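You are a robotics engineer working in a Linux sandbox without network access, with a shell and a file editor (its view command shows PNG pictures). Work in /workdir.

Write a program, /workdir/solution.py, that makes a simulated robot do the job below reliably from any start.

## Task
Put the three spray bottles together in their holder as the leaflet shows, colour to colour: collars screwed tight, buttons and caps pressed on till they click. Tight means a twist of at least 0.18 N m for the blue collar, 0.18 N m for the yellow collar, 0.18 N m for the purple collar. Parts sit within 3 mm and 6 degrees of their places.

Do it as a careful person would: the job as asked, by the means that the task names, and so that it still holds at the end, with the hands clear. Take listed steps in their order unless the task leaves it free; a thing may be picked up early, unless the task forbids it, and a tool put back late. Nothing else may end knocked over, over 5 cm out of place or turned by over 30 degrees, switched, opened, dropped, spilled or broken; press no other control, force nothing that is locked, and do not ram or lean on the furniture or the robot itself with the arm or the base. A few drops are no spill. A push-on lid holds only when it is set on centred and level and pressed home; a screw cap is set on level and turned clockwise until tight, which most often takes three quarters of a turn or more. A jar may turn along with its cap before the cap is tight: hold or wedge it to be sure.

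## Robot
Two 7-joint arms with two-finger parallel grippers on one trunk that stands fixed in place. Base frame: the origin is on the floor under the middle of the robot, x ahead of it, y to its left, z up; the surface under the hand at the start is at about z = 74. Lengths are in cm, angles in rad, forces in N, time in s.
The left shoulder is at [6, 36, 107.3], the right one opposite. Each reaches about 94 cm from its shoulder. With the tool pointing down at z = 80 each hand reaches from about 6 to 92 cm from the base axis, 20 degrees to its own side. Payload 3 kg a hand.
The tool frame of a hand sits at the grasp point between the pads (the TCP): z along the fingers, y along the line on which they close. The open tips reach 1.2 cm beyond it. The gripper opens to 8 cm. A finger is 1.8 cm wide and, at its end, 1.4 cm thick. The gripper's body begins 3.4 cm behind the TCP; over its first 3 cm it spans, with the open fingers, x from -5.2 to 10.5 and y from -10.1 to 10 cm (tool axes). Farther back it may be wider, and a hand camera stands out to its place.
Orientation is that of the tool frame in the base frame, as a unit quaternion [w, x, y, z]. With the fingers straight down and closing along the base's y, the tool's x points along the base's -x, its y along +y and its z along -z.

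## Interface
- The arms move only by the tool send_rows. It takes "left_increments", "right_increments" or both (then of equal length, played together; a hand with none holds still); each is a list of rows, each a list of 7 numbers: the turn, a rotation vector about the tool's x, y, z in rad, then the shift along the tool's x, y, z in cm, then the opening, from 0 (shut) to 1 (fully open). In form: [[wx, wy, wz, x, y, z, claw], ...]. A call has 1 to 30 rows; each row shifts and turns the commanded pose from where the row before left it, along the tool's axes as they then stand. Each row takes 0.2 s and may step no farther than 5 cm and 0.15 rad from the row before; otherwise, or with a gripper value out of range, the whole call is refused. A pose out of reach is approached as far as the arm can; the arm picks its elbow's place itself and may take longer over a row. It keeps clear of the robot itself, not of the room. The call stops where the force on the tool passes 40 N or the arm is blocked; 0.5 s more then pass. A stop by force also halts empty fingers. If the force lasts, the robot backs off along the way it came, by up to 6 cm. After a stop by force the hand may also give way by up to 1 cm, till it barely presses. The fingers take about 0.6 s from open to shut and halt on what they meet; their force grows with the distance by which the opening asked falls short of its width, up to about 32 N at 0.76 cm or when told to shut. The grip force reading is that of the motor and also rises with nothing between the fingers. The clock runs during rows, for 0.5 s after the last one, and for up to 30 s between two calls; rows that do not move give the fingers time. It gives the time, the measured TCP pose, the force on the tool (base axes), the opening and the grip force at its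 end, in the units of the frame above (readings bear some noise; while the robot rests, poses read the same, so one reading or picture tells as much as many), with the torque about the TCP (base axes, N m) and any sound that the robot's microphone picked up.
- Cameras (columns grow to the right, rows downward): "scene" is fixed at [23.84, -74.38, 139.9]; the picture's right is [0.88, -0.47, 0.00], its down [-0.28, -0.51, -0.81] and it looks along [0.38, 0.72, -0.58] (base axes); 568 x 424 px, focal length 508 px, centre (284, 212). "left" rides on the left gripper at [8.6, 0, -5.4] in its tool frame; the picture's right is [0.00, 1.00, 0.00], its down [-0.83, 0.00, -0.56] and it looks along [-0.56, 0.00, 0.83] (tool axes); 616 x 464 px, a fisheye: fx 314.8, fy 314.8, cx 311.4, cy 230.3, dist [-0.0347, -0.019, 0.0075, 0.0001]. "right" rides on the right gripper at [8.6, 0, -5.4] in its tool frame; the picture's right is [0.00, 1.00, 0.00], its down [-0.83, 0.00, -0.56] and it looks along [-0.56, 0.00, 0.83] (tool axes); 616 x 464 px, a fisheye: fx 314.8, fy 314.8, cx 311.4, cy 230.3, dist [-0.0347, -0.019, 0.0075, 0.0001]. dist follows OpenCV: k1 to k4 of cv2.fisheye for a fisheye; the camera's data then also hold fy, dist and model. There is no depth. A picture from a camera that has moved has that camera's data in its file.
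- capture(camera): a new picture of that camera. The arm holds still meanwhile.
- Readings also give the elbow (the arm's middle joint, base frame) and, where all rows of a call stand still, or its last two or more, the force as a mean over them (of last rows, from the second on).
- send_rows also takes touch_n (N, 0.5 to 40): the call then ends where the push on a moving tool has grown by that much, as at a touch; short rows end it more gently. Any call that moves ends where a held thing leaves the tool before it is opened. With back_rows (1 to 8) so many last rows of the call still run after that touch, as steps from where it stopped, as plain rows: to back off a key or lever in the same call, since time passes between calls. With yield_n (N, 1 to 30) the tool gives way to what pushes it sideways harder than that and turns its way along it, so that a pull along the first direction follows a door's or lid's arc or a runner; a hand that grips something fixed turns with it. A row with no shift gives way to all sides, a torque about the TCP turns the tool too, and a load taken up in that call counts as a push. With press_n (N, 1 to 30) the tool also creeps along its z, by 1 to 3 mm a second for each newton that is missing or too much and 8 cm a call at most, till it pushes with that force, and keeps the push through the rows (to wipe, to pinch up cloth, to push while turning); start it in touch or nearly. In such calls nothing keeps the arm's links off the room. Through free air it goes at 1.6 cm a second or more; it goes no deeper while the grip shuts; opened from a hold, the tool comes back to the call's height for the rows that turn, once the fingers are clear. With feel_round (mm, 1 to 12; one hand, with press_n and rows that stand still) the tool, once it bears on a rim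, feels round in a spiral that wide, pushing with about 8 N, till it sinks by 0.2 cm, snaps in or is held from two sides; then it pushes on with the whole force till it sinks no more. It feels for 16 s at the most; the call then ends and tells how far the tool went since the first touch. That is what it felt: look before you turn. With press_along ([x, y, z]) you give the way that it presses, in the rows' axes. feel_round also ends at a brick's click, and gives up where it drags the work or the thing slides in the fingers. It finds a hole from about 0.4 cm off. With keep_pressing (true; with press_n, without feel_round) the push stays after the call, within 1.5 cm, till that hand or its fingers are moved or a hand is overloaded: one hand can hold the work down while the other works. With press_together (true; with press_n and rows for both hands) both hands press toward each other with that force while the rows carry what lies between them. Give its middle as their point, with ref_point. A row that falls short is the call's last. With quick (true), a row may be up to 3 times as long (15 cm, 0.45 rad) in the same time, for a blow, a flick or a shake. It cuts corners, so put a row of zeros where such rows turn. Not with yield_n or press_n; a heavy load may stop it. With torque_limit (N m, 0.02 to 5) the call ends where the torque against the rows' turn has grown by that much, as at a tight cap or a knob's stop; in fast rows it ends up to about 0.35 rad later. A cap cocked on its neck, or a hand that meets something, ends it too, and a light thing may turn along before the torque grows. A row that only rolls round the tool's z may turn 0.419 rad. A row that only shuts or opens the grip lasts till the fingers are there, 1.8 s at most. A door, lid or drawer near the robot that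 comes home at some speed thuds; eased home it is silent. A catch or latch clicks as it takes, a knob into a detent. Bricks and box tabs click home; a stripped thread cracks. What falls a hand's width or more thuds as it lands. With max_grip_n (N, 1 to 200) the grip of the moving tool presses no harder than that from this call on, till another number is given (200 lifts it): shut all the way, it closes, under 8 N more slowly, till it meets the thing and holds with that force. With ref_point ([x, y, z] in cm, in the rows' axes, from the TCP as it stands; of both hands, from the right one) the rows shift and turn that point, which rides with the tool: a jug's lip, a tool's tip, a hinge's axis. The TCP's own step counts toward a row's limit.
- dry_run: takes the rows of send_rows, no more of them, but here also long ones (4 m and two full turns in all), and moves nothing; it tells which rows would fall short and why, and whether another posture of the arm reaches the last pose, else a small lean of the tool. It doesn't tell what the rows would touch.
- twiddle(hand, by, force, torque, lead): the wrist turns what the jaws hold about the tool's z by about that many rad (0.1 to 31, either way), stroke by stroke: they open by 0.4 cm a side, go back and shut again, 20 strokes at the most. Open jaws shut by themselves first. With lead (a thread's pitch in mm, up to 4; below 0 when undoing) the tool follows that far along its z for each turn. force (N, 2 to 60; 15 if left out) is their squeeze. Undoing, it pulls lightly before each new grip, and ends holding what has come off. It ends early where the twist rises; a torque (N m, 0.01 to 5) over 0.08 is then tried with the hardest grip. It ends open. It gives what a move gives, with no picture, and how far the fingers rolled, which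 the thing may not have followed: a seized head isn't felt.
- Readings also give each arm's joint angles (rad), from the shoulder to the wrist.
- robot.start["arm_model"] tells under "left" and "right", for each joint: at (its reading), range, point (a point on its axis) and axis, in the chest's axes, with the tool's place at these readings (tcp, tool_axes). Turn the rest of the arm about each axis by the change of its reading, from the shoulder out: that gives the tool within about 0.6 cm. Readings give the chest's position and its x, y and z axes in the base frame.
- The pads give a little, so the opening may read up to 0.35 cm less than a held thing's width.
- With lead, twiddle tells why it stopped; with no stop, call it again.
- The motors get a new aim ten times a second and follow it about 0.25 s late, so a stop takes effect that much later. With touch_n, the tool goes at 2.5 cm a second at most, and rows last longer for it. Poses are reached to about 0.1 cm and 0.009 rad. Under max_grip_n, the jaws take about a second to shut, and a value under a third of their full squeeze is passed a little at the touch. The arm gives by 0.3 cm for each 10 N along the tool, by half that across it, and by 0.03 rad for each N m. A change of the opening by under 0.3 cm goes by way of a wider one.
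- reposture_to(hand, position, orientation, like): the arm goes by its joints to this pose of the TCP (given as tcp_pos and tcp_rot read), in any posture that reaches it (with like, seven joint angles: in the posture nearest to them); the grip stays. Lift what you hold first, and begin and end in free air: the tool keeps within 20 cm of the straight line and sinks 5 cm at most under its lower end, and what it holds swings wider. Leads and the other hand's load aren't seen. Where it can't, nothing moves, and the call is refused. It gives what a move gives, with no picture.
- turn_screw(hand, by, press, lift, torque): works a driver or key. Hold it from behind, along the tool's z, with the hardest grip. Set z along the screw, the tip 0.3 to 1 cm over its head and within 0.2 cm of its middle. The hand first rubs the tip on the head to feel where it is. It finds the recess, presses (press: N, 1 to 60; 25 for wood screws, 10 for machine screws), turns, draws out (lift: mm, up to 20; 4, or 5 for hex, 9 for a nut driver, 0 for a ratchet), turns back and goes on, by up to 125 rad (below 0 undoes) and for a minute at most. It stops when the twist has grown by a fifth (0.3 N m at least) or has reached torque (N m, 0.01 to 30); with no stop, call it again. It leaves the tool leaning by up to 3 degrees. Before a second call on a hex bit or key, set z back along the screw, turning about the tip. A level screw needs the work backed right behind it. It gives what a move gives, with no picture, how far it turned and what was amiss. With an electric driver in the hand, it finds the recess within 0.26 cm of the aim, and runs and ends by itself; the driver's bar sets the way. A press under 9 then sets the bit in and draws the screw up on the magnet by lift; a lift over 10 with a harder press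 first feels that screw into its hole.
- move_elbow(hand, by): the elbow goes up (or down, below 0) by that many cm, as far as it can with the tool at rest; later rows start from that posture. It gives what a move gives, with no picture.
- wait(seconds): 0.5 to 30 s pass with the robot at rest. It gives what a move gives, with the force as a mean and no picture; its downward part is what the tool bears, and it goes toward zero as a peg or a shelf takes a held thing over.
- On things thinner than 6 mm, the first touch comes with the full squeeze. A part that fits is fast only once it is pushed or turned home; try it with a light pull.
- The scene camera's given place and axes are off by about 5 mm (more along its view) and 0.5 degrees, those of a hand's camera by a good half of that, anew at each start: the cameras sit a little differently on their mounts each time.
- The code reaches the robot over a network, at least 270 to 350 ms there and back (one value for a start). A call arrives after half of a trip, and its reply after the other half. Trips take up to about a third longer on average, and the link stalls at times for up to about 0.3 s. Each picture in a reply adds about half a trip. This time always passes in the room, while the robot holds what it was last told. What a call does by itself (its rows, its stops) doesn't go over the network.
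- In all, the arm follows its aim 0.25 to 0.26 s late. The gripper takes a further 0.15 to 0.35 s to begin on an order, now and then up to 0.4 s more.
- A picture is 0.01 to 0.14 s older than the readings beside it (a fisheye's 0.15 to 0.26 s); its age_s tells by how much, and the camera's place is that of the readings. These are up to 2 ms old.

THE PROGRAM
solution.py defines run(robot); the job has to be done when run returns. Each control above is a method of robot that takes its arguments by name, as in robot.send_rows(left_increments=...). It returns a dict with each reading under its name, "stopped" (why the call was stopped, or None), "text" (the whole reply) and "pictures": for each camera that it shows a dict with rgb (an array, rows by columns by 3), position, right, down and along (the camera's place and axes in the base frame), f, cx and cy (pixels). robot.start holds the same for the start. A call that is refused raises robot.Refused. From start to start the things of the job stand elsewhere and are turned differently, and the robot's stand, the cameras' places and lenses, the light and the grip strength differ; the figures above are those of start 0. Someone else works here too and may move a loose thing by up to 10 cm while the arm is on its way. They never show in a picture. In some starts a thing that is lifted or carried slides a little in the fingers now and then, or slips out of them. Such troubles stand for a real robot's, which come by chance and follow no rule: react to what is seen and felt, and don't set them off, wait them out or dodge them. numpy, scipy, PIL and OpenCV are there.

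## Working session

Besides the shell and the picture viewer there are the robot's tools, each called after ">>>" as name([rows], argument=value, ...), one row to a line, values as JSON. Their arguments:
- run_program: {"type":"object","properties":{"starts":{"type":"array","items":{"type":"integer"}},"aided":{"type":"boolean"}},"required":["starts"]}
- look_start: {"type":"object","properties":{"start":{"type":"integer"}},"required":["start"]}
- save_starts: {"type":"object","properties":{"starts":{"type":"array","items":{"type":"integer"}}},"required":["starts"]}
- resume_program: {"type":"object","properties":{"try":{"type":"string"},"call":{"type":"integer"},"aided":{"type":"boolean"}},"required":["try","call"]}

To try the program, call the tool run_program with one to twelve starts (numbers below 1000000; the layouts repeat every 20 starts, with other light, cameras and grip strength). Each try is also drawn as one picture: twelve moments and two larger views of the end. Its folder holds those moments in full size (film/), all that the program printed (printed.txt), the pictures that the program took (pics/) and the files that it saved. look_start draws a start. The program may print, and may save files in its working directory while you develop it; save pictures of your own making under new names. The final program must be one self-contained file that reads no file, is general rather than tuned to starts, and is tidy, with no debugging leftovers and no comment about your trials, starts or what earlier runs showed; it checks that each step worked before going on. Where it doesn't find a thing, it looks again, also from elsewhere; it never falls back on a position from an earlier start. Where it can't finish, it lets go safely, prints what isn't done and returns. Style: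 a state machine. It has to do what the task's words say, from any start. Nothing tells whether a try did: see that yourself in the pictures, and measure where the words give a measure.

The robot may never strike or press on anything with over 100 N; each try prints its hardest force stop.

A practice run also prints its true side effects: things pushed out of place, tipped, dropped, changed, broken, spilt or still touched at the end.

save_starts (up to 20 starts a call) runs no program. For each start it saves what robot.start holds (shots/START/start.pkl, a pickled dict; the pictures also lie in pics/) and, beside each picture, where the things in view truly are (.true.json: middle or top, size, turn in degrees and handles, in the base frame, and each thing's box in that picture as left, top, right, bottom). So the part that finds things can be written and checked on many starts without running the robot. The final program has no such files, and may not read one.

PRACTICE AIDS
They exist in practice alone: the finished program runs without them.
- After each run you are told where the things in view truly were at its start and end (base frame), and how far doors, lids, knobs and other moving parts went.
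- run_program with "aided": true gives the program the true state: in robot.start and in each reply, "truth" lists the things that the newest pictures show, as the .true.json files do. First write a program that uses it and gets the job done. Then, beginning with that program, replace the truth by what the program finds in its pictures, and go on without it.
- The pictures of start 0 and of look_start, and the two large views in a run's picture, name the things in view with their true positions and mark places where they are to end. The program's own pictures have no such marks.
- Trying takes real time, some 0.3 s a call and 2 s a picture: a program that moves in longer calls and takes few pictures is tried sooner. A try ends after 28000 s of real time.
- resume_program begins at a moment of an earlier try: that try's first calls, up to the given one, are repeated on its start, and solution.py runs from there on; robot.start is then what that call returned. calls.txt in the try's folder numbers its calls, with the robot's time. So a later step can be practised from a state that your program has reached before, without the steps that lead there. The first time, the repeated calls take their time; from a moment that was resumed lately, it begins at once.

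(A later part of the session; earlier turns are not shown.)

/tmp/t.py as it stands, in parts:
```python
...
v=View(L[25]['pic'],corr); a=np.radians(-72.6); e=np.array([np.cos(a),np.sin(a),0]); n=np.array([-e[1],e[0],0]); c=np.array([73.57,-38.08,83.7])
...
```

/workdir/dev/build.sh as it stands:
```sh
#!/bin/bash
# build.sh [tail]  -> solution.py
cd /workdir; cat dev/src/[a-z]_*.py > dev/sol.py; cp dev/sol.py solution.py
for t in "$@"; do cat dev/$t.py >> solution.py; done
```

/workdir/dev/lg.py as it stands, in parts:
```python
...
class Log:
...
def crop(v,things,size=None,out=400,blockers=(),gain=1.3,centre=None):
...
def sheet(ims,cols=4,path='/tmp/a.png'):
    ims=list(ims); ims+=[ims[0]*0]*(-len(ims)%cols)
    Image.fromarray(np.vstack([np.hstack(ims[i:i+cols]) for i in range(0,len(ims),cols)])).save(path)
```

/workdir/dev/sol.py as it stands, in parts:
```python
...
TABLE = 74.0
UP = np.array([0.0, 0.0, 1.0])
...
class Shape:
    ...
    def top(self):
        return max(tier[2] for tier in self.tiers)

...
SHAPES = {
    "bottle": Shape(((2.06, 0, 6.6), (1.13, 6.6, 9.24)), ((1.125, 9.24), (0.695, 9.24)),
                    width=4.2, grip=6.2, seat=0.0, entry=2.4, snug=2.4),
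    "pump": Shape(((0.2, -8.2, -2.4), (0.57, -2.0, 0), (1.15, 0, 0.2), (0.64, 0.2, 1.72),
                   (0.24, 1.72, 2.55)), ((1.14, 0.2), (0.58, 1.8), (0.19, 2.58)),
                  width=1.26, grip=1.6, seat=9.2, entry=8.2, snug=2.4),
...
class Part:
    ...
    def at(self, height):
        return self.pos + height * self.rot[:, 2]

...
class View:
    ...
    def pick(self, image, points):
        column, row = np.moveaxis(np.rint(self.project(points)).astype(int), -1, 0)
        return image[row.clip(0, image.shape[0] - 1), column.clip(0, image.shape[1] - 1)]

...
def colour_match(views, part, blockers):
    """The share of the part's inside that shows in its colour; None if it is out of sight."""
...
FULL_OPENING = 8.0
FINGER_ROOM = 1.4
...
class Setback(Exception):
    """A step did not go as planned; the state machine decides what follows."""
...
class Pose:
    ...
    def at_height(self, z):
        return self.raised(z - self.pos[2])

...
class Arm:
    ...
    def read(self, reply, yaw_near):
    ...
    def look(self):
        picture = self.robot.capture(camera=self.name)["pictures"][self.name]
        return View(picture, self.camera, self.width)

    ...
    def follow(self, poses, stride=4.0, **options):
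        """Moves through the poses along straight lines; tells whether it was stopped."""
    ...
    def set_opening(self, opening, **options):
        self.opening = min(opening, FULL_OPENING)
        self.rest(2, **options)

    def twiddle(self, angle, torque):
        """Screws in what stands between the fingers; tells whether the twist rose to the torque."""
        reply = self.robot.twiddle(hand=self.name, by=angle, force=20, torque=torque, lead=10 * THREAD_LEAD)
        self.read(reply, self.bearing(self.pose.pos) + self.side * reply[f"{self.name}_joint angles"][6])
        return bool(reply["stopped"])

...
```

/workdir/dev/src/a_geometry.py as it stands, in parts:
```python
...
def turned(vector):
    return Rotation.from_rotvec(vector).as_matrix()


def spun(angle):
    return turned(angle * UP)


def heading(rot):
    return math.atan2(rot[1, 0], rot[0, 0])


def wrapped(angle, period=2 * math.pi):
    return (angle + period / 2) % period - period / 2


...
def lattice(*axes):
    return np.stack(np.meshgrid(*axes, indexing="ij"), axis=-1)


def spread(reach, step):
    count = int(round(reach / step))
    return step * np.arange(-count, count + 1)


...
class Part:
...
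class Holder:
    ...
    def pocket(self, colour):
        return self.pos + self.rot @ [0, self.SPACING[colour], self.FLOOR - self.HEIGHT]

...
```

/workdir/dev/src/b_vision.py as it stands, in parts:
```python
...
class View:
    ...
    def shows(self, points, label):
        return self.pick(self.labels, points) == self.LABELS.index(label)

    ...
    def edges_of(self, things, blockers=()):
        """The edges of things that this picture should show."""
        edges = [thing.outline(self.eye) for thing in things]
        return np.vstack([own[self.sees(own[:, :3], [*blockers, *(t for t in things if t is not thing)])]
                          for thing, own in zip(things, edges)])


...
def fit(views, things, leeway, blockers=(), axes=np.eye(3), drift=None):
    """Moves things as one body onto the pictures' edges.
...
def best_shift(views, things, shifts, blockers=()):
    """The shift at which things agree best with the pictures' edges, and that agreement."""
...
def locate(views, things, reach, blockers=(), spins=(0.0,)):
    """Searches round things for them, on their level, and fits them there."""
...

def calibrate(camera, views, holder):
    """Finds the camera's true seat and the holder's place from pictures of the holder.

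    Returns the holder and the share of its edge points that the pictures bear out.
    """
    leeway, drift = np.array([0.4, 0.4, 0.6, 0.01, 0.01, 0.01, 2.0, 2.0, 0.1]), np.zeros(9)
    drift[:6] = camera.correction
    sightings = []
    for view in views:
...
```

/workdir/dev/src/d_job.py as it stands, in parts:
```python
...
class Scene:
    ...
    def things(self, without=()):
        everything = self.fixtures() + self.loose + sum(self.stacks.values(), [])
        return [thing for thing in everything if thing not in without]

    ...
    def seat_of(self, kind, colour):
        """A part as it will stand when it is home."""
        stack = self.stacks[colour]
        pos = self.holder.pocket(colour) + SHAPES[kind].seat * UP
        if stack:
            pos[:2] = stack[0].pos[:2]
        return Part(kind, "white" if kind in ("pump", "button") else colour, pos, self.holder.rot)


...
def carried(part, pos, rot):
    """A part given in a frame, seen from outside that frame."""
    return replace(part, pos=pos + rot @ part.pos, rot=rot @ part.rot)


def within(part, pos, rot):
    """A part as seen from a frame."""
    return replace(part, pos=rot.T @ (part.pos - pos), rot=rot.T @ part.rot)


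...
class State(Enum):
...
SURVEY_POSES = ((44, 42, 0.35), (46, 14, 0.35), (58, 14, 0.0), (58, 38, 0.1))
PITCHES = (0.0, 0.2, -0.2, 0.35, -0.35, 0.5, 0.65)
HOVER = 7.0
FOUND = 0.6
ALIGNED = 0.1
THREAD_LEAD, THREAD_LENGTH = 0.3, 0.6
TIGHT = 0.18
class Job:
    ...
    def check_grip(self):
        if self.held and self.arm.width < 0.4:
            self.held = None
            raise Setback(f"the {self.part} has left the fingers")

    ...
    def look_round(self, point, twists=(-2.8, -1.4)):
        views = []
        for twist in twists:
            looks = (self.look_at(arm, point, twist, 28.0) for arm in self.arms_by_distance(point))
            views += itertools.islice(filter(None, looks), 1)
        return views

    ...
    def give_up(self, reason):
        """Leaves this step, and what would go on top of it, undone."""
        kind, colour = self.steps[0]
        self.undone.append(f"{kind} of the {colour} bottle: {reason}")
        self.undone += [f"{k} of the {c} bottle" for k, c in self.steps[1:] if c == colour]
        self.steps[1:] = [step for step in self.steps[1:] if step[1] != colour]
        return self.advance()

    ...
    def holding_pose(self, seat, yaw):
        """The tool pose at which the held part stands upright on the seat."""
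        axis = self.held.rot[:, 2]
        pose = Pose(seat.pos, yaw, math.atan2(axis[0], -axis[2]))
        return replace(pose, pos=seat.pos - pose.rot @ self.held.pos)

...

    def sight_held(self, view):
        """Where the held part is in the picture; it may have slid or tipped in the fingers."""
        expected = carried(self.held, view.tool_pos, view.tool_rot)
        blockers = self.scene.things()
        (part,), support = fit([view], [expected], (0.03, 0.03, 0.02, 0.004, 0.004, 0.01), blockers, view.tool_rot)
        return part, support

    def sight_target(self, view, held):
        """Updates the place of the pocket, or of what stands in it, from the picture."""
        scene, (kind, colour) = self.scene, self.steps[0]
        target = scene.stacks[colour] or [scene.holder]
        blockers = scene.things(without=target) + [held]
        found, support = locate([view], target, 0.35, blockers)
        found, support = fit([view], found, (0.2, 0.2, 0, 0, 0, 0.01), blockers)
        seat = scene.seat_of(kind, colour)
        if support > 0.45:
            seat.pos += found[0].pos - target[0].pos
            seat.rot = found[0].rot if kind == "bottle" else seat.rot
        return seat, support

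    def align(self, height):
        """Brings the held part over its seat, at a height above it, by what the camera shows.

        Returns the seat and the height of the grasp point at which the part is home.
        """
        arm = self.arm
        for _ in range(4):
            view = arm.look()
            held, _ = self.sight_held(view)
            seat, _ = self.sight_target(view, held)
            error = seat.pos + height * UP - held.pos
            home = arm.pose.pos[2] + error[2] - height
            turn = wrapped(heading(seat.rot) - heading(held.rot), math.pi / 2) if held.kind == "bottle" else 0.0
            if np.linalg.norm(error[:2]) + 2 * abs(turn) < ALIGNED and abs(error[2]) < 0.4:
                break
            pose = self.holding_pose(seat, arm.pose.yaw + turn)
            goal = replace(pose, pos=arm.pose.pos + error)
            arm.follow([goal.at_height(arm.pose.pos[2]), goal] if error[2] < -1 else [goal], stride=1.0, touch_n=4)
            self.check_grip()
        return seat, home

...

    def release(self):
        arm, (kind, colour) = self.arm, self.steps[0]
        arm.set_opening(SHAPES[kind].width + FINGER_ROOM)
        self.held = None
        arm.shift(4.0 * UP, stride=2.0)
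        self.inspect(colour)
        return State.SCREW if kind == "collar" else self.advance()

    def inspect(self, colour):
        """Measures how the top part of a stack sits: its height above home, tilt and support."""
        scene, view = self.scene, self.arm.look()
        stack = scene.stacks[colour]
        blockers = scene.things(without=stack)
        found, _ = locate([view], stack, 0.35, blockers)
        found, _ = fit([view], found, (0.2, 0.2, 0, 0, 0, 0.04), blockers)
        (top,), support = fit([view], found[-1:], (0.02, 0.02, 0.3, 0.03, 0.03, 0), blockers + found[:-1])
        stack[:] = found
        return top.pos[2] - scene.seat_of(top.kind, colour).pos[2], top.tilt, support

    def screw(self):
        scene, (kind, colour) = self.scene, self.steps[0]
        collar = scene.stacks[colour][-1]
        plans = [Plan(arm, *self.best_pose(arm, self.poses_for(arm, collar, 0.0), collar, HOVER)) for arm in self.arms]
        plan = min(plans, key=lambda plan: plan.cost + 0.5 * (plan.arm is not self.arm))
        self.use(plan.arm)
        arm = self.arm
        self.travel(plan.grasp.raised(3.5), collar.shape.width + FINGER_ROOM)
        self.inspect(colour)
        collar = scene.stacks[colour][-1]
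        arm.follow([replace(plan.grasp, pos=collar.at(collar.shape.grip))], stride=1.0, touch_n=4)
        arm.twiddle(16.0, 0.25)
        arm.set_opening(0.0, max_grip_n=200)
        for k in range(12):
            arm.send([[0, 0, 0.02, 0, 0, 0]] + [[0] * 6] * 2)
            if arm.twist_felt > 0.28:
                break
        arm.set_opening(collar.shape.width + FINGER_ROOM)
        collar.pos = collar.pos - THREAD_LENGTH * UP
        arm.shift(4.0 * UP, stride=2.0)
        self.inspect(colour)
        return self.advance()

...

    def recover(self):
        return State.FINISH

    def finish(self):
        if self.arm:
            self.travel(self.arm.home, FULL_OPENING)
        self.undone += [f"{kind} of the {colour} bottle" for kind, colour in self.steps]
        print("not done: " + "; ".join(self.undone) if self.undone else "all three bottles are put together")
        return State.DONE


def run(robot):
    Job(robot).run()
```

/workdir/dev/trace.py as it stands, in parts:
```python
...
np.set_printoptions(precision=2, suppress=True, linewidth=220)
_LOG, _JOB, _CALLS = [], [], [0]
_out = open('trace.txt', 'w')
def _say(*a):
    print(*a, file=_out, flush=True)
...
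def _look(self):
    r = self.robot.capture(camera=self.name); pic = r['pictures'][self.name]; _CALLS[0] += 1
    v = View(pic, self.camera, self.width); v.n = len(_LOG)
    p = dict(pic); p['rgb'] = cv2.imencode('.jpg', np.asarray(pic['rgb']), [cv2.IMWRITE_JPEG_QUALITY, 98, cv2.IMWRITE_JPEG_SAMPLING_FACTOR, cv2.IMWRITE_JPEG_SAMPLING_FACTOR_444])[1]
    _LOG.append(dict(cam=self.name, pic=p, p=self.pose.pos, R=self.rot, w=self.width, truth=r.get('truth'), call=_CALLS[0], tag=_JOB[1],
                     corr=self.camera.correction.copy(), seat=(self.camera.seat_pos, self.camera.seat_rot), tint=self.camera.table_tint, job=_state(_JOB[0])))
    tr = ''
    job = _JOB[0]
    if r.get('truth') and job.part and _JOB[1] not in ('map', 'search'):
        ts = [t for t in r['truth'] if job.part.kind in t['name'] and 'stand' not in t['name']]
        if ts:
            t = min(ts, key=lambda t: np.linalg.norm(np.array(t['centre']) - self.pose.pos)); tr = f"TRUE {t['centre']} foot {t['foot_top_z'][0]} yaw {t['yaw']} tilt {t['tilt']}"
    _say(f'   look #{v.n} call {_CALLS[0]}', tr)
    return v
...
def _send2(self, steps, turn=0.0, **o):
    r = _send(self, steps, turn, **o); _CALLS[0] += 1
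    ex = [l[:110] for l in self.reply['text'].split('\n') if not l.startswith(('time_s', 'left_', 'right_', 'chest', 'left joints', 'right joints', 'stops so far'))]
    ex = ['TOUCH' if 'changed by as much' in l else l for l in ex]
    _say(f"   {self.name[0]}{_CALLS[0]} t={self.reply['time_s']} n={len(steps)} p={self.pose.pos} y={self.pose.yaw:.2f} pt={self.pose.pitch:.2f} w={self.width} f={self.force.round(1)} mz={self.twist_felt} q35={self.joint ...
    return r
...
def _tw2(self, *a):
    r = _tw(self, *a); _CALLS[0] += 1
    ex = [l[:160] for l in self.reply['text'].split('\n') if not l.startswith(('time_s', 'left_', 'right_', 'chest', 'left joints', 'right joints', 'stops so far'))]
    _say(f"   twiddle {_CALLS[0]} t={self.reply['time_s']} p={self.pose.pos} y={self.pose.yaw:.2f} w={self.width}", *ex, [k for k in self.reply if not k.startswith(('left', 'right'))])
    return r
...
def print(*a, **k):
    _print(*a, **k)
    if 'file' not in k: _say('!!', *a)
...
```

```bash
cd /workdir; python3 - <<'E'
def sub(path, old, new):
    s=open(path).read(); assert s.count(old)==1, old; open(path,'w').write(s.replace(old,new))
j='dev/src/d_job.py'
s=open(j).read()
i0=s.index('    def sight_held(self'); i1=s.index('    def release(self')
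s=s[:i0]+'''    def sight_held(self, view):
        """Where the held part is in the picture; it may have slid or tipped in the fingers."""
        blockers = self.scene.things()
        expected = carried(self.held, view.tool_pos, view.tool_rot)
        (part,), support = fit([view], [expected], (0.03, 0.03, 0.02, 0.004, 0.004, 0.01), blockers, view.tool_rot)
        if support < 0.65:
            slid, better = locate_held(view, expected, blockers)
            if better > support + 0.1:
                part, support = slid, better
                self.held = within(part, view.tool_pos, view.tool_rot)
        return part, support

    def sight_stack(self, view, colour, others=()):
        """Updates the places of the parts in a pocket; tells how well the picture bears them out."""
        scene = self.scene
        stack = scene.stacks[colour]
        blockers = scene.things(without=stack) + list(others)
        found, _ = locate([view], stack, 0.35, blockers)
        found, support = fit([view], found, (0.1, 0.1, 0, 0, 0, 0.04), blockers)
        if support > 0.45:
            for i, part in enumerate(found):
                rest = blockers + found[:i] + found[i + 1:]
                (single,), own = fit([view], [part], (0.05, 0.05, 0, 0, 0, 0), rest)
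                stack[i] = single if own > 0.6 and len(view.edges_of([single], rest)) > 28 else part
        return support

    def sight_target(self, view, held):
        """The held part's seat, by the pocket or by what stands in it as the picture shows them."""
        scene, (kind, colour) = self.scene, self.steps[0]
        if kind != "bottle":
            support = self.sight_stack(view, colour, [held])
            return scene.seat_of(kind, colour), support
        blockers = scene.things(without=[scene.holder]) + [held]
        found, _ = locate([view], [scene.holder], 0.35, blockers)
        (holder,), support = fit([view], found, (0.2, 0.2, 0, 0, 0, 0.01), blockers)
        holder = holder if support > 0.45 else scene.holder
        return Part(kind, colour, holder.pocket(colour), holder.rot), support

    def align(self, height, nudge):
        """Brings the held part over its seat, at a height above it, by what the camera shows.

        Returns the seat and the height of the grasp point at which the part is home.
        """
        arm = self.arm
        for _ in range(4):
            view = arm.look()
            held, _ = self.sight_held(view)
            seat, _ = self.sight_target(view, held)
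            error = seat.pos + nudge + height * UP - held.pos
            turn = wrapped(heading(seat.rot) - heading(held.rot), math.pi / 2) if held.kind == "bottle" else 0.0
            pose = self.holding_pose(seat, arm.pose.yaw + turn)
            if held.tilt < 0.03:
                pose = replace(pose, pos=arm.pose.pos + error - nudge - height * UP)
            goal = replace(pose, pos=pose.pos + nudge + height * UP)
            miss = np.linalg.norm(error[:2]) + 2 * abs(turn) + 0.2 * abs(error[2]) + 2 * held.tilt
            if miss > ALIGNED:
                way = [goal.at_height(arm.pose.pos[2]), goal] if error[2] < -1 else [goal]
                arm.follow(way, stride=1.0, touch_n=4)
                self.check_grip()
            if miss < 3 * ALIGNED:
                break
        return seat, pose.pos[2]

    def seat(self):
        arm, (kind, colour) = self.arm, self.steps[0]
        shape = SHAPES[kind]
        rest = THREAD_LENGTH if kind == "collar" else 0.0
        force = 8 if kind in ("button", "cap") else 3
        for attempt in range(14):
            nudge = 0.04 * math.sqrt(max(0, attempt - 1)) * spun(2.4 * attempt)[:, 0]
            seat, home = self.align(shape.snug + 0.25, nudge)
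            home += rest
            arm.shift((home - 0.6 - arm.pose.pos[2]) * UP, stride=0.25, touch_n=force)
            self.check_grip()
            if arm.pose.pos[2] > home + 0.25 and (kind == "bottle" or attempt % 4 == 3 and kind != "collar"):
                arm.shift(0.3 * UP)
                arm.rest(2, press_n=force + 4, feel_round=3, press_along=(arm.rot.T @ -UP).tolist())
                self.check_grip()
            if arm.pose.pos[2] < home + 0.25:
                self.scene.stacks[colour].append(replace(seat, pos=seat.pos + rest * UP))
                return State.RELEASE
            arm.shift((home - rest + shape.snug + 0.25 - arm.pose.pos[2]) * UP)
        raise Setback(f"the {self.part} does not go home")

'''+s[i1:]
i0=s.index('    def inspect(self'); i1=s.index('    def screw(self')
s=s[:i0]+'''    def inspect(self, colour):
        """Measures how the top part of a stack sits: its height above home, tilt and support."""
        scene, view = self.scene, self.arm.look()
        stack = scene.stacks[colour]
        self.sight_stack(view, colour)
        (top,), support = fit([view], stack[-1:], (0.05, 0.05, 0.3, 0.03, 0.03, 0), scene.things(without=stack[-1:]))
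        return top.pos[2] - scene.seat_of(top.kind, colour).pos[2], top.tilt, support

'''+s[i1:]
s=s.replace('''        if stack:
            pos[:2] = stack[0].pos[:2]
''','''        if stack:
            pos[:2] = [part for part in stack if part.kind != "button"][-1].pos[:2]
''')
s=s.replace('ALIGNED = 0.1\n','ALIGNED = 0.08\n').replace('PITCHES = (0.0, 0.2, -0.2, 0.35, -0.35, 0.5, 0.65)','PITCHES = (0.0, 0.2, -0.2, 0.35, -0.35, 0.5, -0.5, 0.65, 0.8)')
s=s.replace('''    def recover(self):
        return State.FINISH
''','''    def recover(self):
        arm = self.arm
        self.setbacks += 1
        if self.held:
            return State.DONE
        arm.look()
        arm.set_opening(min(FULL_OPENING, arm.width + FINGER_ROOM))
        arm.shift(6 * UP, stride=2.0)
        if self.part and self.part not in self.scene.loose:
            self.look_round(np.r_[arm.pose.pos[:2], TABLE], (-0.2, -2.6))
            return State.FINISH
        return State.CHOOSE if self.setbacks < 5 else self.give_up("too many setbacks")
''')
s=s.replace('''        arm.twiddle(16.0, 0.25)''','''        arm.twiddle(16.0, 0.25)''')
open(j,'w').write(s)
sub('dev/src/b_vision.py','''def calibrate(camera, views, holder):''','''def locate_held(view, part, blockers):
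    """Searches for a part that has slid or swung between the fingers, and fits it there."""
    across, along = spread(1.2, 0.06), 0.6 + spread(1.8, 0.06)
    shifts = lattice(across, [0.0], along).reshape(-1, 3) @ view.tool_rot.T
    trials = []
    for angle in spread(0.6, 0.06):
        rot = turned(angle * view.tool_rot[:, 1])
        swung = replace(part, pos=view.tool_pos + rot @ (part.pos - view.tool_pos), rot=rot @ part.rot)
        shift, agreement = best_shift([view], [swung], shifts, blockers)
        trials.append((agreement, replace(swung, pos=swung.pos + shift)))
    fits = [fit([view], [guess], (0.2, 0.03, 0.2, 0.004, 0.06, 0.01), blockers, view.tool_rot)
            for _, guess in sorted(trials, key=lambda trial: -trial[0])[:4]]
    (part,), support = max(fits, key=lambda found: found[1])
    return part, support


def calibrate(camera, views, holder):''')
t='dev/trace.py'
sub(t,'''    _say(f'   look #{v.n} call {_CALLS[0]}', tr)''','''            if job.held:
                c = v.tool_rot.T @ (np.array(t['centre']) - v.tool_pos); m = job.held.at((job.held.shape.top + job.held.shape.bottom) / 2)
                tr += f' DIN {c - m}' + (' SLIP' if np.linalg.norm(c - m) > 0.25 or t['tilt'] > 2 else '')
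    for t in r.get('truth') or []:
        c = np.array(t['centre']); old = _SEEN.setdefault(t['name'], [])
        if all(np.linalg.norm(c - o) > 0.6 for o in old):
            near_hand = any(np.linalg.norm((c - a.pose.pos)[:2]) < 1.5 for a in job.arms) and _JOB[1] in ('seat', 'release', 'screw', 'carry')
            if not near_hand and _JOB[1] not in ('survey', 'calibrate', 'map') and 'peg' not in t['name']: _say('   MOVED', t, [o.tolist() for o in old[:3]])
            old.append(c)
    _say(f'   look #{v.n} call {_CALLS[0]}', tr)''')
sub(t,"_LOG, _JOB, _CALLS = [], [], [0]","_LOG, _JOB, _CALLS, _SEEN = [], [], [0], {}")
sub(t,"_say(f\"   twiddle {_CALLS[0]} t={self.reply['time_s']} p={self.pose.pos} y={self.pose.yaw:.2f} w={self.width}\", *ex, [k for k in self.reply if not k.startswith(('left', 'right'))])","_say(f\"   twiddle {_CALLS[0]} t={self.reply['time_s']} p={self.pose.pos} y={self.pose.yaw:.2f} w={self.width}\", *ex)")
sub(t,"q35={self.joints[2]:.1f},{self.joints[4]:.1f}\", o or '', *ex)","q35={self.joints[2]:.1f},{self.joints[4]:.1f}\", *[f'{k}={x}' for k, x in o.items() if k != 'press_along'], *ex)")
E
dev/build.sh trace; python3 -c "import solution"
```

```text
(no output)
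```

>>> run_program(starts=[0,1,2,4,5,6,7,8], aided=true)

```text
start 0: the program ran to its end; ended at 935 s after 376 calls; force stops 0; side effects: none; picture: runs/017_start0/film.png
truly, at the start (base frame, cm): blue bottle middle [52.2, 20.0, 78.6], turned 66.0 degrees; spray pump middle [71.9, -32.8, 80.9], turned -73.0 degrees; yellow bottle middle [58.6, 29.8, 78.6], turned 132.0 degrees; spray pump middle [73.6, -38.1, 80.9], turned -73.0 degrees; purple bottle middle [43.8, 25.2, 78.6], turned 65.0 degrees; spray pump middle [75.2, -43.3, 80.9], turned -73.0 degrees; blue collar middle [70.6, -2.6, 75.1], turned 99.0 degrees; spray button middle [64.0, -32.3, 74.7], turned 20.0 degrees; blue cap middle [50.4, -30.2, 75.8], turned -54.0 degrees; yellow collar middle [64.8, 4.1, 75.1], turned -8.0 degrees; spray button middle [63.1, -27.4, 74.7], turned -64.0 degrees; yellow cap middle [67.8, -12.7, 75.8], turned 120.0 degrees; purple collar middle [43.1, 3.7, 75.1], turned 144.0 degrees; spray button middle [43.8, -11.8, 74.7], turned 168.0 degrees; purple cap middle [78.6, -22.8, 75.8], turned -3.0 degrees; pump stand middle [73.6, -38.1, 78.8], turned -73.0 degrees
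truly, at the end (base frame, cm): blue bottle middle [58.8, 1.5, 79.4], turned -2.0 degrees; spray pump middle [58.7, -6.9, 81.2], turned -50.0 degrees; yellow bottle middle [58.8, -7.0, 79.4], turned 89.0 degrees; spray pump middle [58.8, -15.5, 81.2], turned -48.0 degrees; purple bottle middle [58.8, -15.5, 79.4], turned -2.0 degrees; blue collar middle [58.8, 1.5, 83.9], turned 5.0 degrees; spray button middle [64.0, -32.3, 74.7], turned 20.0 degrees; blue cap middle [58.8, 1.5, 86.5], turned -30.0 degrees; spray button middle [63.1, -27.4, 74.7], turned -64.0 degrees; yellow cap middle [67.8, -12.7, 75.8], turned 120.0 degrees; purple collar middle [58.8, -15.5, 83.9], turned -141.0 degrees; spray button middle [58.8, 1.5, 86.6], turned 67.0 degrees; purple cap middle [78.6, -22.8, 75.8], turned -3.0 degrees; dryer arm middle [43.1, 60.4, 75.9], turned -90.0 degrees; arm rest middle [50.3, 60.0, 75.2], turned -90.0 degrees; yellow sock peg middle [71.2, 54.1, 78.8], turned -90.0 degrees
the yellow collar is not where it was seen
the yellow collar is not where it was seen
the yellow collar is not where it was seen
the yellow collar is not where it was seen
the yellow collar is not where it was seen
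the yellow collar is not where it was seen
the yellow collar is not where it was seen
the yellow collar is not where it was seen
the button is not where it was seen
the button is not where it was seen
the button is not where it was seen
the button is not where it was seen
not done: collar of the yellow bottle: it could not be picked up; button of the yellow bottle; cap of the yellow bottle; button of the purple bottle: there is no room to grasp it; cap of the purple bottle

start 1: the program ran to its end; ended at 870 s after 394 calls; force stops 0; side effects: none; picture: runs/017_start1/film.png
truly, at the start (base frame, cm): blue bottle middle [55.6, -8.8, 78.6], turned 0.0 degrees; spray pump middle [41.7, -34.7, 80.9], turned -72.0 degrees; yellow bottle middle [36.7, 4.8, 78.6], turned -111.0 degrees; spray pump middle [43.5, -39.9, 80.9], turned -72.0 degrees; purple bottle middle [49.2, 19.4, 78.6], turned -157.0 degrees; spray pump middle [45.2, -45.2, 80.9], turned -72.0 degrees; blue collar middle [56.2, 4.5, 75.1], turned 23.0 degrees; spray button middle [60.1, -35.5, 74.7], turned 35.0 degrees; blue cap middle [29.7, -31.0, 75.8], turned -148.0 degrees; yellow collar middle [37.5, 35.7, 75.1], turned -18.0 degrees; spray button middle [32.1, -24.8, 74.7], turned 11.0 degrees; yellow cap middle [31.4, -15.1, 75.8], turned -158.0 degrees; purple collar middle [41.0, 22.1, 75.1], turned 137.0 degrees; spray button middle [52.9, -23.5, 74.7], turned -12.0 degrees; purple cap middle [27.5, 1.0, 75.8], turned 120.0 degrees; spray leaflet middle [73.4, -10.6, 87.3], turned -86.0 degrees
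truly, at the end (base frame, cm): blue bottle middle [43.8, 1.5, 79.4], turned 90.0 degrees; yellow bottle middle [43.8, -7.0, 79.4], turned 0.0 degrees; spray pump middle [43.7, 1.5, 81.2], turned -25.0 degrees; purple bottle middle [43.8, -15.5, 79.4], turned -180.0 degrees; blue collar middle [43.8, 1.5, 83.9], turned 79.0 degrees; spray button middle [43.7, 1.5, 86.6], turned 4.0 degrees; blue cap middle [29.7, -31.0, 75.8], turned -148.0 degrees; yellow collar middle [43.8, -7.0, 83.9], turned -79.0 degrees; yellow cap middle [43.8, -7.0, 86.4], turned -158.0 degrees; purple collar middle [43.8, -15.5, 83.9], turned 90.0 degrees; purple cap middle [43.8, -15.5, 86.5], turned -162.0 degrees; blue sock peg middle [51.4, 54.1, 78.8], turned -90.0 degrees; pump stand middle [43.5, -39.9, 78.8], turned -72.0 degrees; blue sock peg middle [51.4, 58.7, 78.8], turned -90.0 degrees; yellow sock peg middle [56.2, 54.1, 78.8], turned -90.0 degrees; yellow sock peg middle [56.2, 58.7, 78.8], turned -90.0 degrees
not done: cap of the blue bottle: there is no room to grasp it

start 2: the program ran to its end; ended at 1149 s after 507 calls; force stops 0; side effects: none; picture: runs/017_start2/film.png
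truly, at the start (base frame, cm): blue bottle middle [56.2, -7.6, 78.6], turned -38.0 degrees; spray pump middle [49.6, -30.7, 80.9], turned -85.0 degrees; yellow bottle middle [53.0, 22.0, 78.6], turned -30.0 degrees; spray pump middle [50.1, -36.2, 80.9], turned -85.0 degrees; purple bottle middle [44.2, 37.8, 78.6], turned -112.0 degrees; spray pump middle [50.5, -41.7, 80.9], turned -85.0 degrees; blue collar middle [53.1, 4.5, 75.1], turned 175.0 degrees; spray button middle [37.3, -24.8, 74.7], turned 58.0 degrees; blue cap middle [37.0, -16.6, 75.8], turned -148.0 degrees; yellow collar middle [30.0, 5.3, 75.1], turned -20.0 degrees; spray button middle [30.8, -33.6, 74.7], turned -126.0 degrees; yellow cap middle [34.4, -39.9, 75.8], turned 168.0 degrees; purple collar middle [64.6, 20.9, 75.1], turned 128.0 degrees; spray button middle [53.2, -21.2, 74.7], turned -123.0 degrees; purple cap middle [35.1, -7.0, 75.8], turned 90.0 degrees; pump stand middle [50.1, -36.2, 78.8], turned -85.0 degrees
truly, at the end (base frame, cm): blue bottle middle [43.9, 1.4, 79.4], turned -90.0 degrees; yellow bottle middle [43.8, -7.0, 79.4], turned -2.0 degrees; purple bottle middle [43.8, -15.5, 79.4], turned 179.0 degrees; blue collar middle [43.9, 1.4, 83.9], turned -131.0 degrees; blue cap middle [43.9, 1.4, 86.4], turned -160.0 degrees; yellow collar middle [43.8, -7.0, 83.9], turned -128.0 degrees; yellow cap middle [43.8, -7.0, 86.5], turned -148.0 degrees; purple collar middle [43.8, -15.5, 83.9], turned 79.0 degrees; purple cap middle [43.8, -15.5, 86.4], turned 35.0 degrees; blue sock peg middle [51.4, 54.1, 78.8], turned -90.0 degrees; pump stand middle [50.1, -36.3, 78.8], turned -85.0 degrees; peg stand middle [53.8, 61.0, 77.4], turned -90.0 degrees
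the pump is not where it was seen
the pump is not where it was seen
the pump is not where it was seen
the pump is not where it was seen
the pump is not where it was seen
the button is not where it was seen
the button is not where it was seen
the blue cap is not where it was seen
the blue cap is not where it was seen
the blue cap is not where it was seen
the blue cap is not where it was seen
the blue cap is not where it was seen
the blue cap is not where it was seen
all three bottles are put together

start 4: the program ran to its end; ended at 841 s after 318 calls; force stops 0; side effects: none; picture: runs/017_start4/film.png
truly, at the start (base frame, cm): blue bottle middle [55.8, 20.3, 78.6], turned -17.0 degrees; spray pump middle [70.0, -37.1, 80.9], turned -89.0 degrees; yellow bottle middle [60.0, 7.0, 78.6], turned -109.0 degrees; spray pump middle [70.1, -42.6, 80.9], turned -89.0 degrees; purple bottle middle [42.8, 28.5, 78.6], turned 20.0 degrees; spray pump middle [70.1, -48.1, 80.9], turned -89.0 degrees; blue collar middle [37.5, 15.2, 75.1], turned 61.0 degrees; spray button middle [60.9, -7.0, 74.7], turned 105.0 degrees; blue cap middle [41.8, -27.1, 75.8], turned 41.0 degrees; yellow collar middle [65.6, 33.4, 75.1], turned -139.0 degrees; spray button middle [36.5, -26.7, 74.7], turned -18.0 degrees; yellow cap middle [50.0, -41.9, 75.8], turned 0.0 degrees; purple collar middle [71.5, -2.8, 75.1], turned 30.0 degrees; spray button middle [38.5, -9.9, 74.7], turned 89.0 degrees; purple cap middle [50.7, -50.1, 75.8], turned 128.0 degrees; blue sock peg middle [61.4, 49.1, 78.8], turned -90.0 degrees
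truly, at the end (base frame, cm): blue bottle middle [53.8, -3.5, 79.4], turned -2.0 degrees; spray pump middle [53.8, -20.5, 81.2], turned -74.0 degrees; yellow bottle middle [53.8, -12.0, 79.4], turned -91.0 degrees; spray pump middle [53.8, -3.5, 81.2], turned -59.0 degrees; purple bottle middle [53.8, -20.5, 79.4], turned -2.0 degrees; spray pump middle [53.8, -12.0, 81.2], turned -58.0 degrees; blue collar middle [53.8, -3.5, 83.9], turned -57.0 degrees; spray button middle [53.8, -12.0, 86.6], turned 128.0 degrees; blue cap middle [41.8, -27.1, 75.8], turned 41.0 degrees; yellow collar middle [53.8, -12.0, 83.9], turned 169.0 degrees; spray button middle [36.5, -26.7, 74.7], turned -18.0 degrees; yellow cap middle [50.0, -41.9, 75.8], turned 0.0 degrees; purple collar middle [53.8, -20.5, 83.9], turned 1.0 degrees; spray button middle [53.8, -3.5, 86.6], turned 156.0 degrees; purple cap middle [50.7, -50.1, 75.8], turned 128.0 degrees; dryer arm middle [42.9, 55.5, 75.9], turned -90.0 degrees
the button is not where it was seen
the button is not where it was seen
search: the arm fell short
not done: button of the purple bottle; cap of the blue bottle; cap of the yellow bottle; cap of the purple bottle

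start 5: the program ran to its end; ended at 252 s after 108 calls; force stops 0; side effects: spray pump1 is still touched; picture: runs/017_start5/film.png
truly, at the start (base frame, cm): blue bottle middle [35.4, -2.3, 78.6], turned -90.0 degrees; spray pump middle [48.2, -36.3, 80.9], turned -56.0 degrees; yellow bottle middle [42.1, -17.8, 78.6], turned 116.0 degrees; spray pump middle [51.2, -40.9, 80.9], turned -56.0 degrees; purple bottle middle [52.1, 17.6, 78.6], turned -138.0 degrees; spray pump middle [54.3, -45.5, 80.9], turned -56.0 degrees; blue collar middle [36.0, 11.0, 75.1], turned -68.0 degrees; spray button middle [66.0, -17.4, 74.7], turned 29.0 degrees; blue cap middle [36.2, -16.3, 75.8], turned -84.0 degrees; yellow collar middle [53.4, 10.1, 75.1], turned 92.0 degrees; spray button middle [36.2, -25.1, 74.7], turned -39.0 degrees; yellow cap middle [32.1, -42.3, 75.8], turned 107.0 degrees; purple collar middle [43.9, 17.6, 75.1], turned 43.0 degrees; spray button middle [60.9, -16.3, 74.7], turned 3.0 degrees; purple cap middle [61.0, -10.5, 75.8], turned -107.0 degrees; pump stand middle [51.2, -40.9, 78.8], turned -56.0 degrees
truly, at the end (base frame, cm): blue bottle middle [48.8, -3.6, 79.4], turned 0.0 degrees; spray pump middle [48.2, -36.3, 80.9], turned -56.0 degrees; yellow bottle middle [48.7, -11.9, 79.4], turned 180.0 degrees; spray pump middle [51.2, -40.9, 80.9], turned -56.0 degrees; purple bottle middle [48.7, -20.6, 79.4], turned -90.0 degrees; spray pump middle [54.3, -45.5, 80.9], turned -56.0 degrees; blue collar middle [36.0, 11.0, 75.1], turned -68.0 degrees; spray button middle [66.0, -17.4, 74.7], turned 29.0 degrees; blue cap middle [36.2, -16.3, 75.8], turned -84.0 degrees; yellow collar middle [53.4,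 10.1, 75.1], turned 92.0 degrees; spray button middle [36.2, -25.1, 74.7], turned -39.0 degrees; yellow cap middle [32.1, -42.3, 75.8], turned 107.0 degrees; purple collar middle [43.9, 17.6, 75.1], turned 43.0 degrees; spray button middle [60.9, -16.3, 74.7], turned 3.0 degrees; purple cap middle [61.0, -10.5, 75.8], turned -107.0 degrees; pump stand middle [51.2, -40.9, 78.8], turned -56.0 degrees
carry: there is no room to put the pump home

start 6: the program ran to its end; ended at 223 s after 107 calls; force stops 0; side effects: spray pump2 is still touched; picture: runs/017_start6/film.png
truly, at the start (base frame, cm): blue bottle middle [63.4, 25.9, 78.6], turned 50.0 degrees; spray pump middle [54.6, -39.0, 80.9], turned -87.0 degrees; yellow bottle middle [64.0, -20.9, 78.6], turned 110.0 degrees; spray pump middle [54.9, -44.5, 80.9], turned -87.0 degrees; purple bottle middle [39.8, 19.1, 78.6], turned -17.0 degrees; spray pump middle [55.2, -50.0, 80.9], turned -87.0 degrees; blue collar middle [64.0, -7.5, 75.1], turned -112.0 degrees; spray button middle [47.8, -12.7, 74.7], turned 177.0 degrees; blue cap middle [45.7, -43.3, 75.8], turned 171.0 degrees; yellow collar middle [41.3, -3.1, 75.1], turned -65.0 degrees; spray button middle [59.3, -10.2, 74.7], turned 86.0 degrees; yellow cap middle [42.9, -25.4, 75.8], turned -77.0 degrees; purple collar middle [38.3, -11.0, 75.1], turned 166.0 degrees; spray button middle [60.4, -30.6, 74.7], turned -72.0 degrees; purple cap middle [62.8, -35.4, 75.8], turned 166.0 degrees; pump stand middle [54.9, -44.5, 78.8], turned -87.0 degrees
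truly, at the end (base frame, cm): blue bottle middle [53.7, -3.5, 79.4], turned 0.0 degrees; spray pump middle [54.6, -39.0, 80.9], turned -87.0 degrees; yellow bottle middle [53.7, -12.0, 79.4], turned 90.0 degrees; spray pump middle [54.9, -44.5, 80.9], turned -87.0 degrees; purple bottle middle [53.9, -20.5, 79.4], turned -90.0 degrees; spray pump middle [55.2, -50.0, 80.9], turned -87.0 degrees; blue collar middle [64.0, -7.5, 75.1], turned -112.0 degrees; spray button middle [47.8, -12.7, 74.7], turned 177.0 degrees; blue cap middle [45.7, -43.3, 75.8], turned 171.0 degrees; yellow collar middle [41.3, -3.1, 75.1], turned -65.0 degrees; spray button middle [59.3, -10.2, 74.7], turned 86.0 degrees; yellow cap middle [42.9, -25.4, 75.8], turned -77.0 degrees; purple collar middle [38.3, -11.0, 75.1], turned 166.0 degrees; spray button middle [60.4, -30.6, 74.7], turned -72.0 degrees; purple cap middle [62.8, -35.4, 75.8], turned 166.0 degrees; pump stand middle [54.9, -44.5, 78.8], turned -87.0 degrees
carry: there is no room to put the pump home

start 7: the program ran to its end; ended at 955 s after 394 calls; force stops 0; side effects: none; picture: runs/017_start7/film.png
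truly, at the start (base frame, cm): blue bottle middle [58.4, 17.3, 78.6], turned -176.0 degrees; spray pump middle [61.0, -34.8, 80.9], turned -88.0 degrees; yellow bottle middle [47.2, 9.7, 78.6], turned 9.0 degrees; spray pump middle [61.1, -40.3, 80.9], turned -88.0 degrees; purple bottle middle [59.3, -8.3, 78.6], turned 172.0 degrees; spray pump middle [61.3, -45.8, 80.9], turned -88.0 degrees; blue collar middle [30.5, -16.0, 75.1], turned -163.0 degrees; spray button middle [53.4, -14.8, 74.7], turned 115.0 degrees; blue cap middle [32.7, -23.7, 75.8], turned -132.0 degrees; yellow collar middle [27.5, -7.6, 75.1], turned 80.0 degrees; spray button middle [38.4, -18.6, 74.7], turned 124.0 degrees; yellow cap middle [44.6, -31.7, 75.8], turned 162.0 degrees; purple collar middle [33.1, 1.8, 75.1], turned 13.0 degrees; spray button middle [68.0, -47.7, 74.7], turned -81.0 degrees; purple cap middle [39.6, -44.4, 75.8], turned 151.0 degrees; pump stand middle [61.1, -40.3, 78.8], turned -88.0 degrees
truly, at the end (base frame, cm): blue bottle middle [43.8, -3.5, 79.4], turned 178.0 degrees; spray pump middle [43.8, -12.0, 81.2], turned -66.0 degrees; yellow bottle middle [43.8, -12.0, 79.4], turned -2.0 degrees; purple bottle middle [43.8, -20.5, 79.4], turned 178.0 degrees; spray pump middle [43.8, -20.5, 81.2], turned -66.0 degrees; blue collar middle [43.8, -3.5, 83.9], turned 167.0 degrees; blue cap middle [43.8, -3.5, 86.4], turned -87.0 degrees; yellow collar middle [43.8, -12.0, 83.9], turned 155.0 degrees; spray button middle [38.4, -18.6, 74.7], turned 124.0 degrees; yellow cap middle [44.6, -31.7, 75.8], turned 162.0 degrees; purple collar middle [43.8, -20.5, 83.9], turned -2.0 degrees; purple cap middle [39.6, -44.4, 75.8], turned 151.0 degrees; peg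 stand middle [53.8, 56.0, 77.4], turned -90.0 degrees; pump stand middle [61.1, -40.3, 78.8], turned -88.0 degrees
the button is not where it was seen
the button is not where it was seen
the button is not where it was seen
the button is not where it was seen
the button is not where it was seen
the button is not where it was seen
the button is not where it was seen
the button is not where it was seen
the button is not where it was seen
not done: button of the yellow bottle: there is no room to grasp it; cap of the yellow bottle; button of the purple bottle: there is no room to grasp it; cap of the purple bottle

start 8: the program ran to its end; ended at 541 s after 284 calls; force stops 0; side effects: none; picture: runs/017_start8/film.png
truly, at the start (base frame, cm): blue bottle middle [59.3, -8.1, 78.6], turned 99.0 degrees; spray pump middle [52.5, -24.4, 80.9], turned -112.0 degrees; yellow bottle middle [60.0, 5.2, 78.6], turned 129.0 degrees; spray pump middle [50.4, -29.5, 80.9], turned -112.0 degrees; purple bottle middle [47.8, 25.9, 78.6], turned 10.0 degrees; spray pump middle [48.4, -34.7, 80.9], turned -112.0 degrees; blue collar middle [37.1, -4.6, 75.1], turned -63.0 degrees; spray button middle [37.4, -30.3, 74.7], turned -37.0 degrees; blue cap middle [39.2, -38.1, 75.8], turned -23.0 degrees; yellow collar middle [29.2, -5.1, 75.1], turned -166.0 degrees; spray button middle [57.9, -14.9, 74.7], turned -24.0 degrees; yellow cap middle [29.7, -39.4, 75.8], turned 123.0 degrees; purple collar middle [33.3, 5.2, 75.1], turned -110.0 degrees; spray button middle [38.5, -21.2, 74.7], turned -163.0 degrees; purple cap middle [38.9, -13.3, 75.8], turned -101.0 degrees; spray leaflet middle [81.2, -5.0, 87.3], turned -92.0 degrees
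truly, at the end (base frame, cm): blue bottle middle [48.8, 6.5, 79.4], turned 180.0 degrees; spray pump middle [52.5, -24.4, 80.9], turned -112.0 degrees; yellow bottle middle [48.8, -2.1, 79.4], turned -180.0 degrees; spray pump middle [50.4, -29.5, 80.9], turned -112.0 degrees; purple bottle middle [48.7, -10.5, 79.4], turned 0.0 degrees; spray pump middle [48.4, -34.7, 80.9], turned -112.0 degrees; blue collar middle [37.1, -4.6, 75.1], turned -63.0 degrees; spray button middle [37.4, -30.3, 74.7], turned -37.0 degrees; blue cap middle [39.2, -38.1, 75.8], turned -23.0 degrees; yellow collar middle [29.2, -5.1, 75.1], turned -166.0 degrees; spray button middle [57.9, -14.9, 74.7], turned -24.0 degrees; yellow cap middle [29.7, -39.4, 75.8], turned 123.0 degrees; purple collar middle [33.3, 5.2, 75.1], turned -110.0 degrees; spray button middle [38.5, -21.2, 74.7], turned -163.0 degrees; purple cap middle [38.9, -13.3, 75.8], turned -101.0 degrees; pump stand middle [50.4, -29.5, 78.8], turned -112.0 degrees
the pump is not where it was seen
the pump is not where it was seen
the pump is not where it was seen
the pump is not where it was seen
the pump is not where it was seen
the pump is not where it was seen
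the pump is not where it was seen
the pump is not where it was seen
the pump is not where it was seen
the pump is not where it was seen
the pump is not where it was seen
the pump is not where it was seen
the pump is not where it was seen
the pump is not where it was seen
the pump is not where it was seen
the pump is not where it was seen
the pump is not where it was seen
the pump is not where it was seen
the pump is not where it was seen
the pump is not where it was seen
the pump is not where it was seen
the pump is not where it was seen
the pump is not where it was seen
the pump is not where it was seen
not done: pump of the blue bottle: it could not be picked up; collar of the blue bottle; button of the blue bottle; cap of the blue bottle; pump of the yellow bottle: it could not be picked up; collar of the yellow bottle; button of the yellow bottle; cap of the yellow bottle; pump of the purple bottle: it could not be picked up; collar of the purple bottle; button of the purple bottle; cap of the purple bottle
```

```bash
cd /workdir; for r in runs/017_*; do echo == $r; grep -n -E "MOVED|SLIP|thud|crack" $r/trace.txt | cut -c1-200 | head -8; grep -B2 "resight None" $r/trace.txt | grep -E "look|sight " | grep -v resight | sed -E 's/ call [0-9]+//; s/ foot.*//' | paste - - | awk '{$1=$1};1' | head -3; done
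```

```text
== runs/017_start0
208:   look #42 call 120 TRUE [58.8, 1.6, 83.9] foot 78.4 yaw -38.0 tilt 3 DIN [-0.13  0.09 -0.12] SLIP
247:   look #49 call 140 TRUE [58.9, -6.8, 84.0] foot 78.5 yaw -51.0 tilt 4 DIN [-0.24  0.02 -0.1 ] SLIP
look #66 TRUE [64.8, 4.1, 75.1] sight yellow collar [64.67 4.11 74. ] score 0.37
look #69 TRUE [64.8, 4.1, 75.1] sight yellow collar [64.65 4.07 74. ] score 0.38
look #72 TRUE [64.8, 4.1, 75.1] sight yellow collar [64.57 4.04 74. ] score 0.57
== runs/017_start1
153:   look #32 call 91 TRUE [43.8, -15.6, 82.4] foot 77.8 yaw 180.0 tilt 1 DIN [ 0.31 -0.06 -0.34] SLIP
530:   look #95 call 312 TRUE [43.7, 1.5, 87.6] foot 86.8 yaw 2.0 tilt 3 DIN [ 0.1  -0.07 -0.15] SLIP
== runs/017_start2
869:   look #146 call 456 TRUE [43.4, 1.6, 90.6] foot 88.8 yaw -160.0 tilt 0 DIN [ 0.48  0.04 -0.22] SLIP
look #42 TRUE [49.6, -30.7, 80.9] sight pump [ 49.61 -30.79 83.7 ] score 0.30
look #45 TRUE [49.6, -30.7, 80.9] sight pump [ 49.65 -30.78 83.7 ] score 0.14
look #48 TRUE [49.6, -30.7, 80.9] sight pump [ 49.58 -30.78 83.7 ] score 0.56
== runs/017_start4
147:   MOVED {'name': 'arm rest', 'centre': [45.3, 55.0, 75.2], 'size': [7.0, 18.0, 2.4], 'yaw': -90.0, 'tilt': 0, 'foot_top_z': [74.0, 76.4]} []
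look #80 TRUE [38.5, -9.9, 74.7] sight button [38.42 -9.81 74. ] score 0.16
look #95 TRUE [36.5, -26.7, 74.7] sight button [ 36.43 -26.69 74. ] score 0.00
== runs/017_start5
149:   look #31 call 89 TRUE [48.7, -20.4, 83.0] foot 78.4 yaw -90.0 tilt 0 DIN [-0.02 -0.07  0.43] SLIP
== runs/017_start6
77:   MOVED {'name': 'spray leaflet', 'centre': [83.5, 0.6, 87.3], 'size': [42.0, 19.3, 26.5], 'yaw': -97.0, 'tilt': 0, 'foot_top_z': [74.0, 100.5]} []
== runs/017_start7
194:   look #39 call 112 TRUE [44.0, -3.4, 83.9] foot 78.4 yaw -44.0 tilt 4 DIN [-0.21 -0.03 -0.04] SLIP
202:   MOVED {'name': 'dryer arm', 'centre': [42.5, 55.4, 75.9], 'size': [10.9, 1.8, 3.0], 'yaw': -90.0, 'tilt': 0, 'foot_top_z': [74.4, 77.4]} []
234:   look #46 call 132 TRUE [43.9, -12.0, 83.9] foot 78.4 yaw -65.0 tilt 3 DIN [-0.06 -0.03 -0.03] SLIP
529:   MOVED {'name': 'spray button', 'centre': [57.1, -21.2, 74.7], 'size': [1.5, 1.5, 1.5], 'yaw': 119.0, 'tilt': 0, 'foot_top_z': [74.0, 75.5]} [[53.4, -14.8, 74.7], [38.4, -18.6, 74.7], [68.0, -47
649:   MOVED {'name': 'dryer arm', 'centre': [37.7, 55.4, 75.9], 'size': [10.9, 1.8, 3.0], 'yaw': -90.0, 'tilt': 0, 'foot_top_z': [74.4, 77.4]} [[42.5, 55.4, 75.9]]
666:   MOVED {'name': 'dryer arm', 'centre': [32.9, 55.4, 75.9], 'size': [10.9, 1.8, 3.0], 'yaw': -90.0, 'tilt': 0, 'foot_top_z': [74.4, 77.4]} [[42.5, 55.4, 75.9], [37.7, 55.4, 75.9]]
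667:   MOVED {'name': 'arm rest', 'centre': [35.3, 55.0, 75.2], 'size': [7.0, 18.0, 2.4], 'yaw': -90.0, 'tilt': 0, 'foot_top_z': [74.0, 76.4]} []
675:   MOVED {'name': 'dryer arm', 'centre': [28.1, 55.4, 75.9], 'size': [10.9, 1.8, 3.0], 'yaw': -90.0, 'tilt': 0, 'foot_top_z': [74.4, 77.4]} [[42.5, 55.4, 75.9], [37.7, 55.4, 75.9], [32.9, 55.4, 75
look #92 TRUE [53.4, -14.8, 74.7] sight button [ 53.42 -14.84 74. ] score 0.43
look #95 TRUE [57.1, -21.2, 74.7] sight button [ 54.04 -15.23 74. ] score 0.00
look #98 TRUE [57.1, -21.2, 74.7] sight button [ 57.23 -21.12 74. ] score 0.52
== runs/017_start8
62:   MOVED {'name': 'spray leaflet', 'centre': [81.2, -5.0, 87.3], 'size': [42.0, 19.3, 26.5], 'yaw': -92.0, 'tilt': 0, 'foot_top_z': [74.0, 100.5]} []
look #35 TRUE [52.5, -24.4, 80.9] sight pump [ 52.42 -24.44 83.7 ] score 0.00
look #38 TRUE [52.5, -24.4, 80.9] sight pump [ 52.43 -24.44 83.7 ] score 0.00
look #41 TRUE [52.5, -24.4, 80.9] sight pump [ 52.45 -24.42 83.7 ] score 0.00
```

```bash
cd /workdir; sed -i 's#glob.glob(f./workdir/runs/{run}\*/log.pkl.)\[0\]#sorted(glob.glob(f"/workdir/runs/{run}/log.pkl")+glob.glob(f"/workdir/runs/{run}_*/log.pkl"))[0]#' dev/lg.py; cat > /tmp/t1.py <<'E'
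import sys; sys.path.insert(0,'/workdir/dev')
from lg import *
ims=[]
for r,i in ((0,66),(0,72),(2,42),(2,45),(4,80),(4,95),(7,92),(7,98),(8,35),(8,38),(7,39),(0,49)):
    v=Log(f'017_start{r}')[i]
    if v.job['held']: th=[carried(v.job['held'],v.tool_pos,v.tool_rot)]
    else: th=[v.job['part']]
    bl=[t for t in v.scene.things() if np.linalg.norm(t.pos-th[0].pos)>.1 or not isinstance(t,Part)]
    th,s=fit([v],th,(0.2,0.2,0,0,0,0),bl); p=th[0]
    print(r,i,v.tag,p,round(s,2),colour_match([v],p,bl),v.pick(v.tint,p.at(0.5*p.shape.top)[None])-v.camera.table_tint, v.camera.table_tint)
    ims.append(crop(v,th,out=330,blockers=bl,size=90 if v.job['held'] is None else 130))
sheet(ims,4)
E
python3 /tmp/t1.py
```

```text
0 66 grasp yellow collar 0.38 1.0 [[ 0.32 -1.24 -0.73]] [-0.03 -0.17  4.76]
0 72 grasp yellow collar 0.32 1.0 [[ 0.33 -1.11 -0.66]] [-0.03 -0.17  4.76]
2 42 grasp pump 0.74 0.25 [[ 0.15  0.02 -0.8 ]] [-0.06 -0.16  4.9 ]
2 45 grasp pump 0.64 0.125 [[ 0.16  0.02 -0.88]] [-0.06 -0.16  4.9 ]
4 80 grasp button 0.84 0.125 [[ 0.1   0.01 -1.12]] [-0.08 -0.14  4.83]
4 95 grasp button 0.72 None [[-0.01  0.15 -0.97]] [-0.08 -0.14  4.83]
7 92 grasp button 0.89 0.2916666666666667 [[ 0.13 -0.   -1.39]] [-0.03 -0.17  4.76]
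7 98 grasp button 0.84 0.2916666666666667 [[ 0.16 -0.09 -0.98]] [-0.09 -0.14  4.94]
8 35 grasp pump 0.77 0.0 [[ 0.19 -0.06 -0.96]] [-0.   -0.21  4.58]
8 38 grasp pump 0.75 0.0 [[ 0.21 -0.07 -0.9 ]] [-0.   -0.21  4.58]
7 39 seat pump 0.88 0.0 [[ 0.12  0.   -0.88]] [-0.09 -0.14  4.94]
0 49 seat pump 0.77 0.16666666666666666 [[ 0.12  0.06 -0.68]] [-0.07 -0.14  4.92]
```

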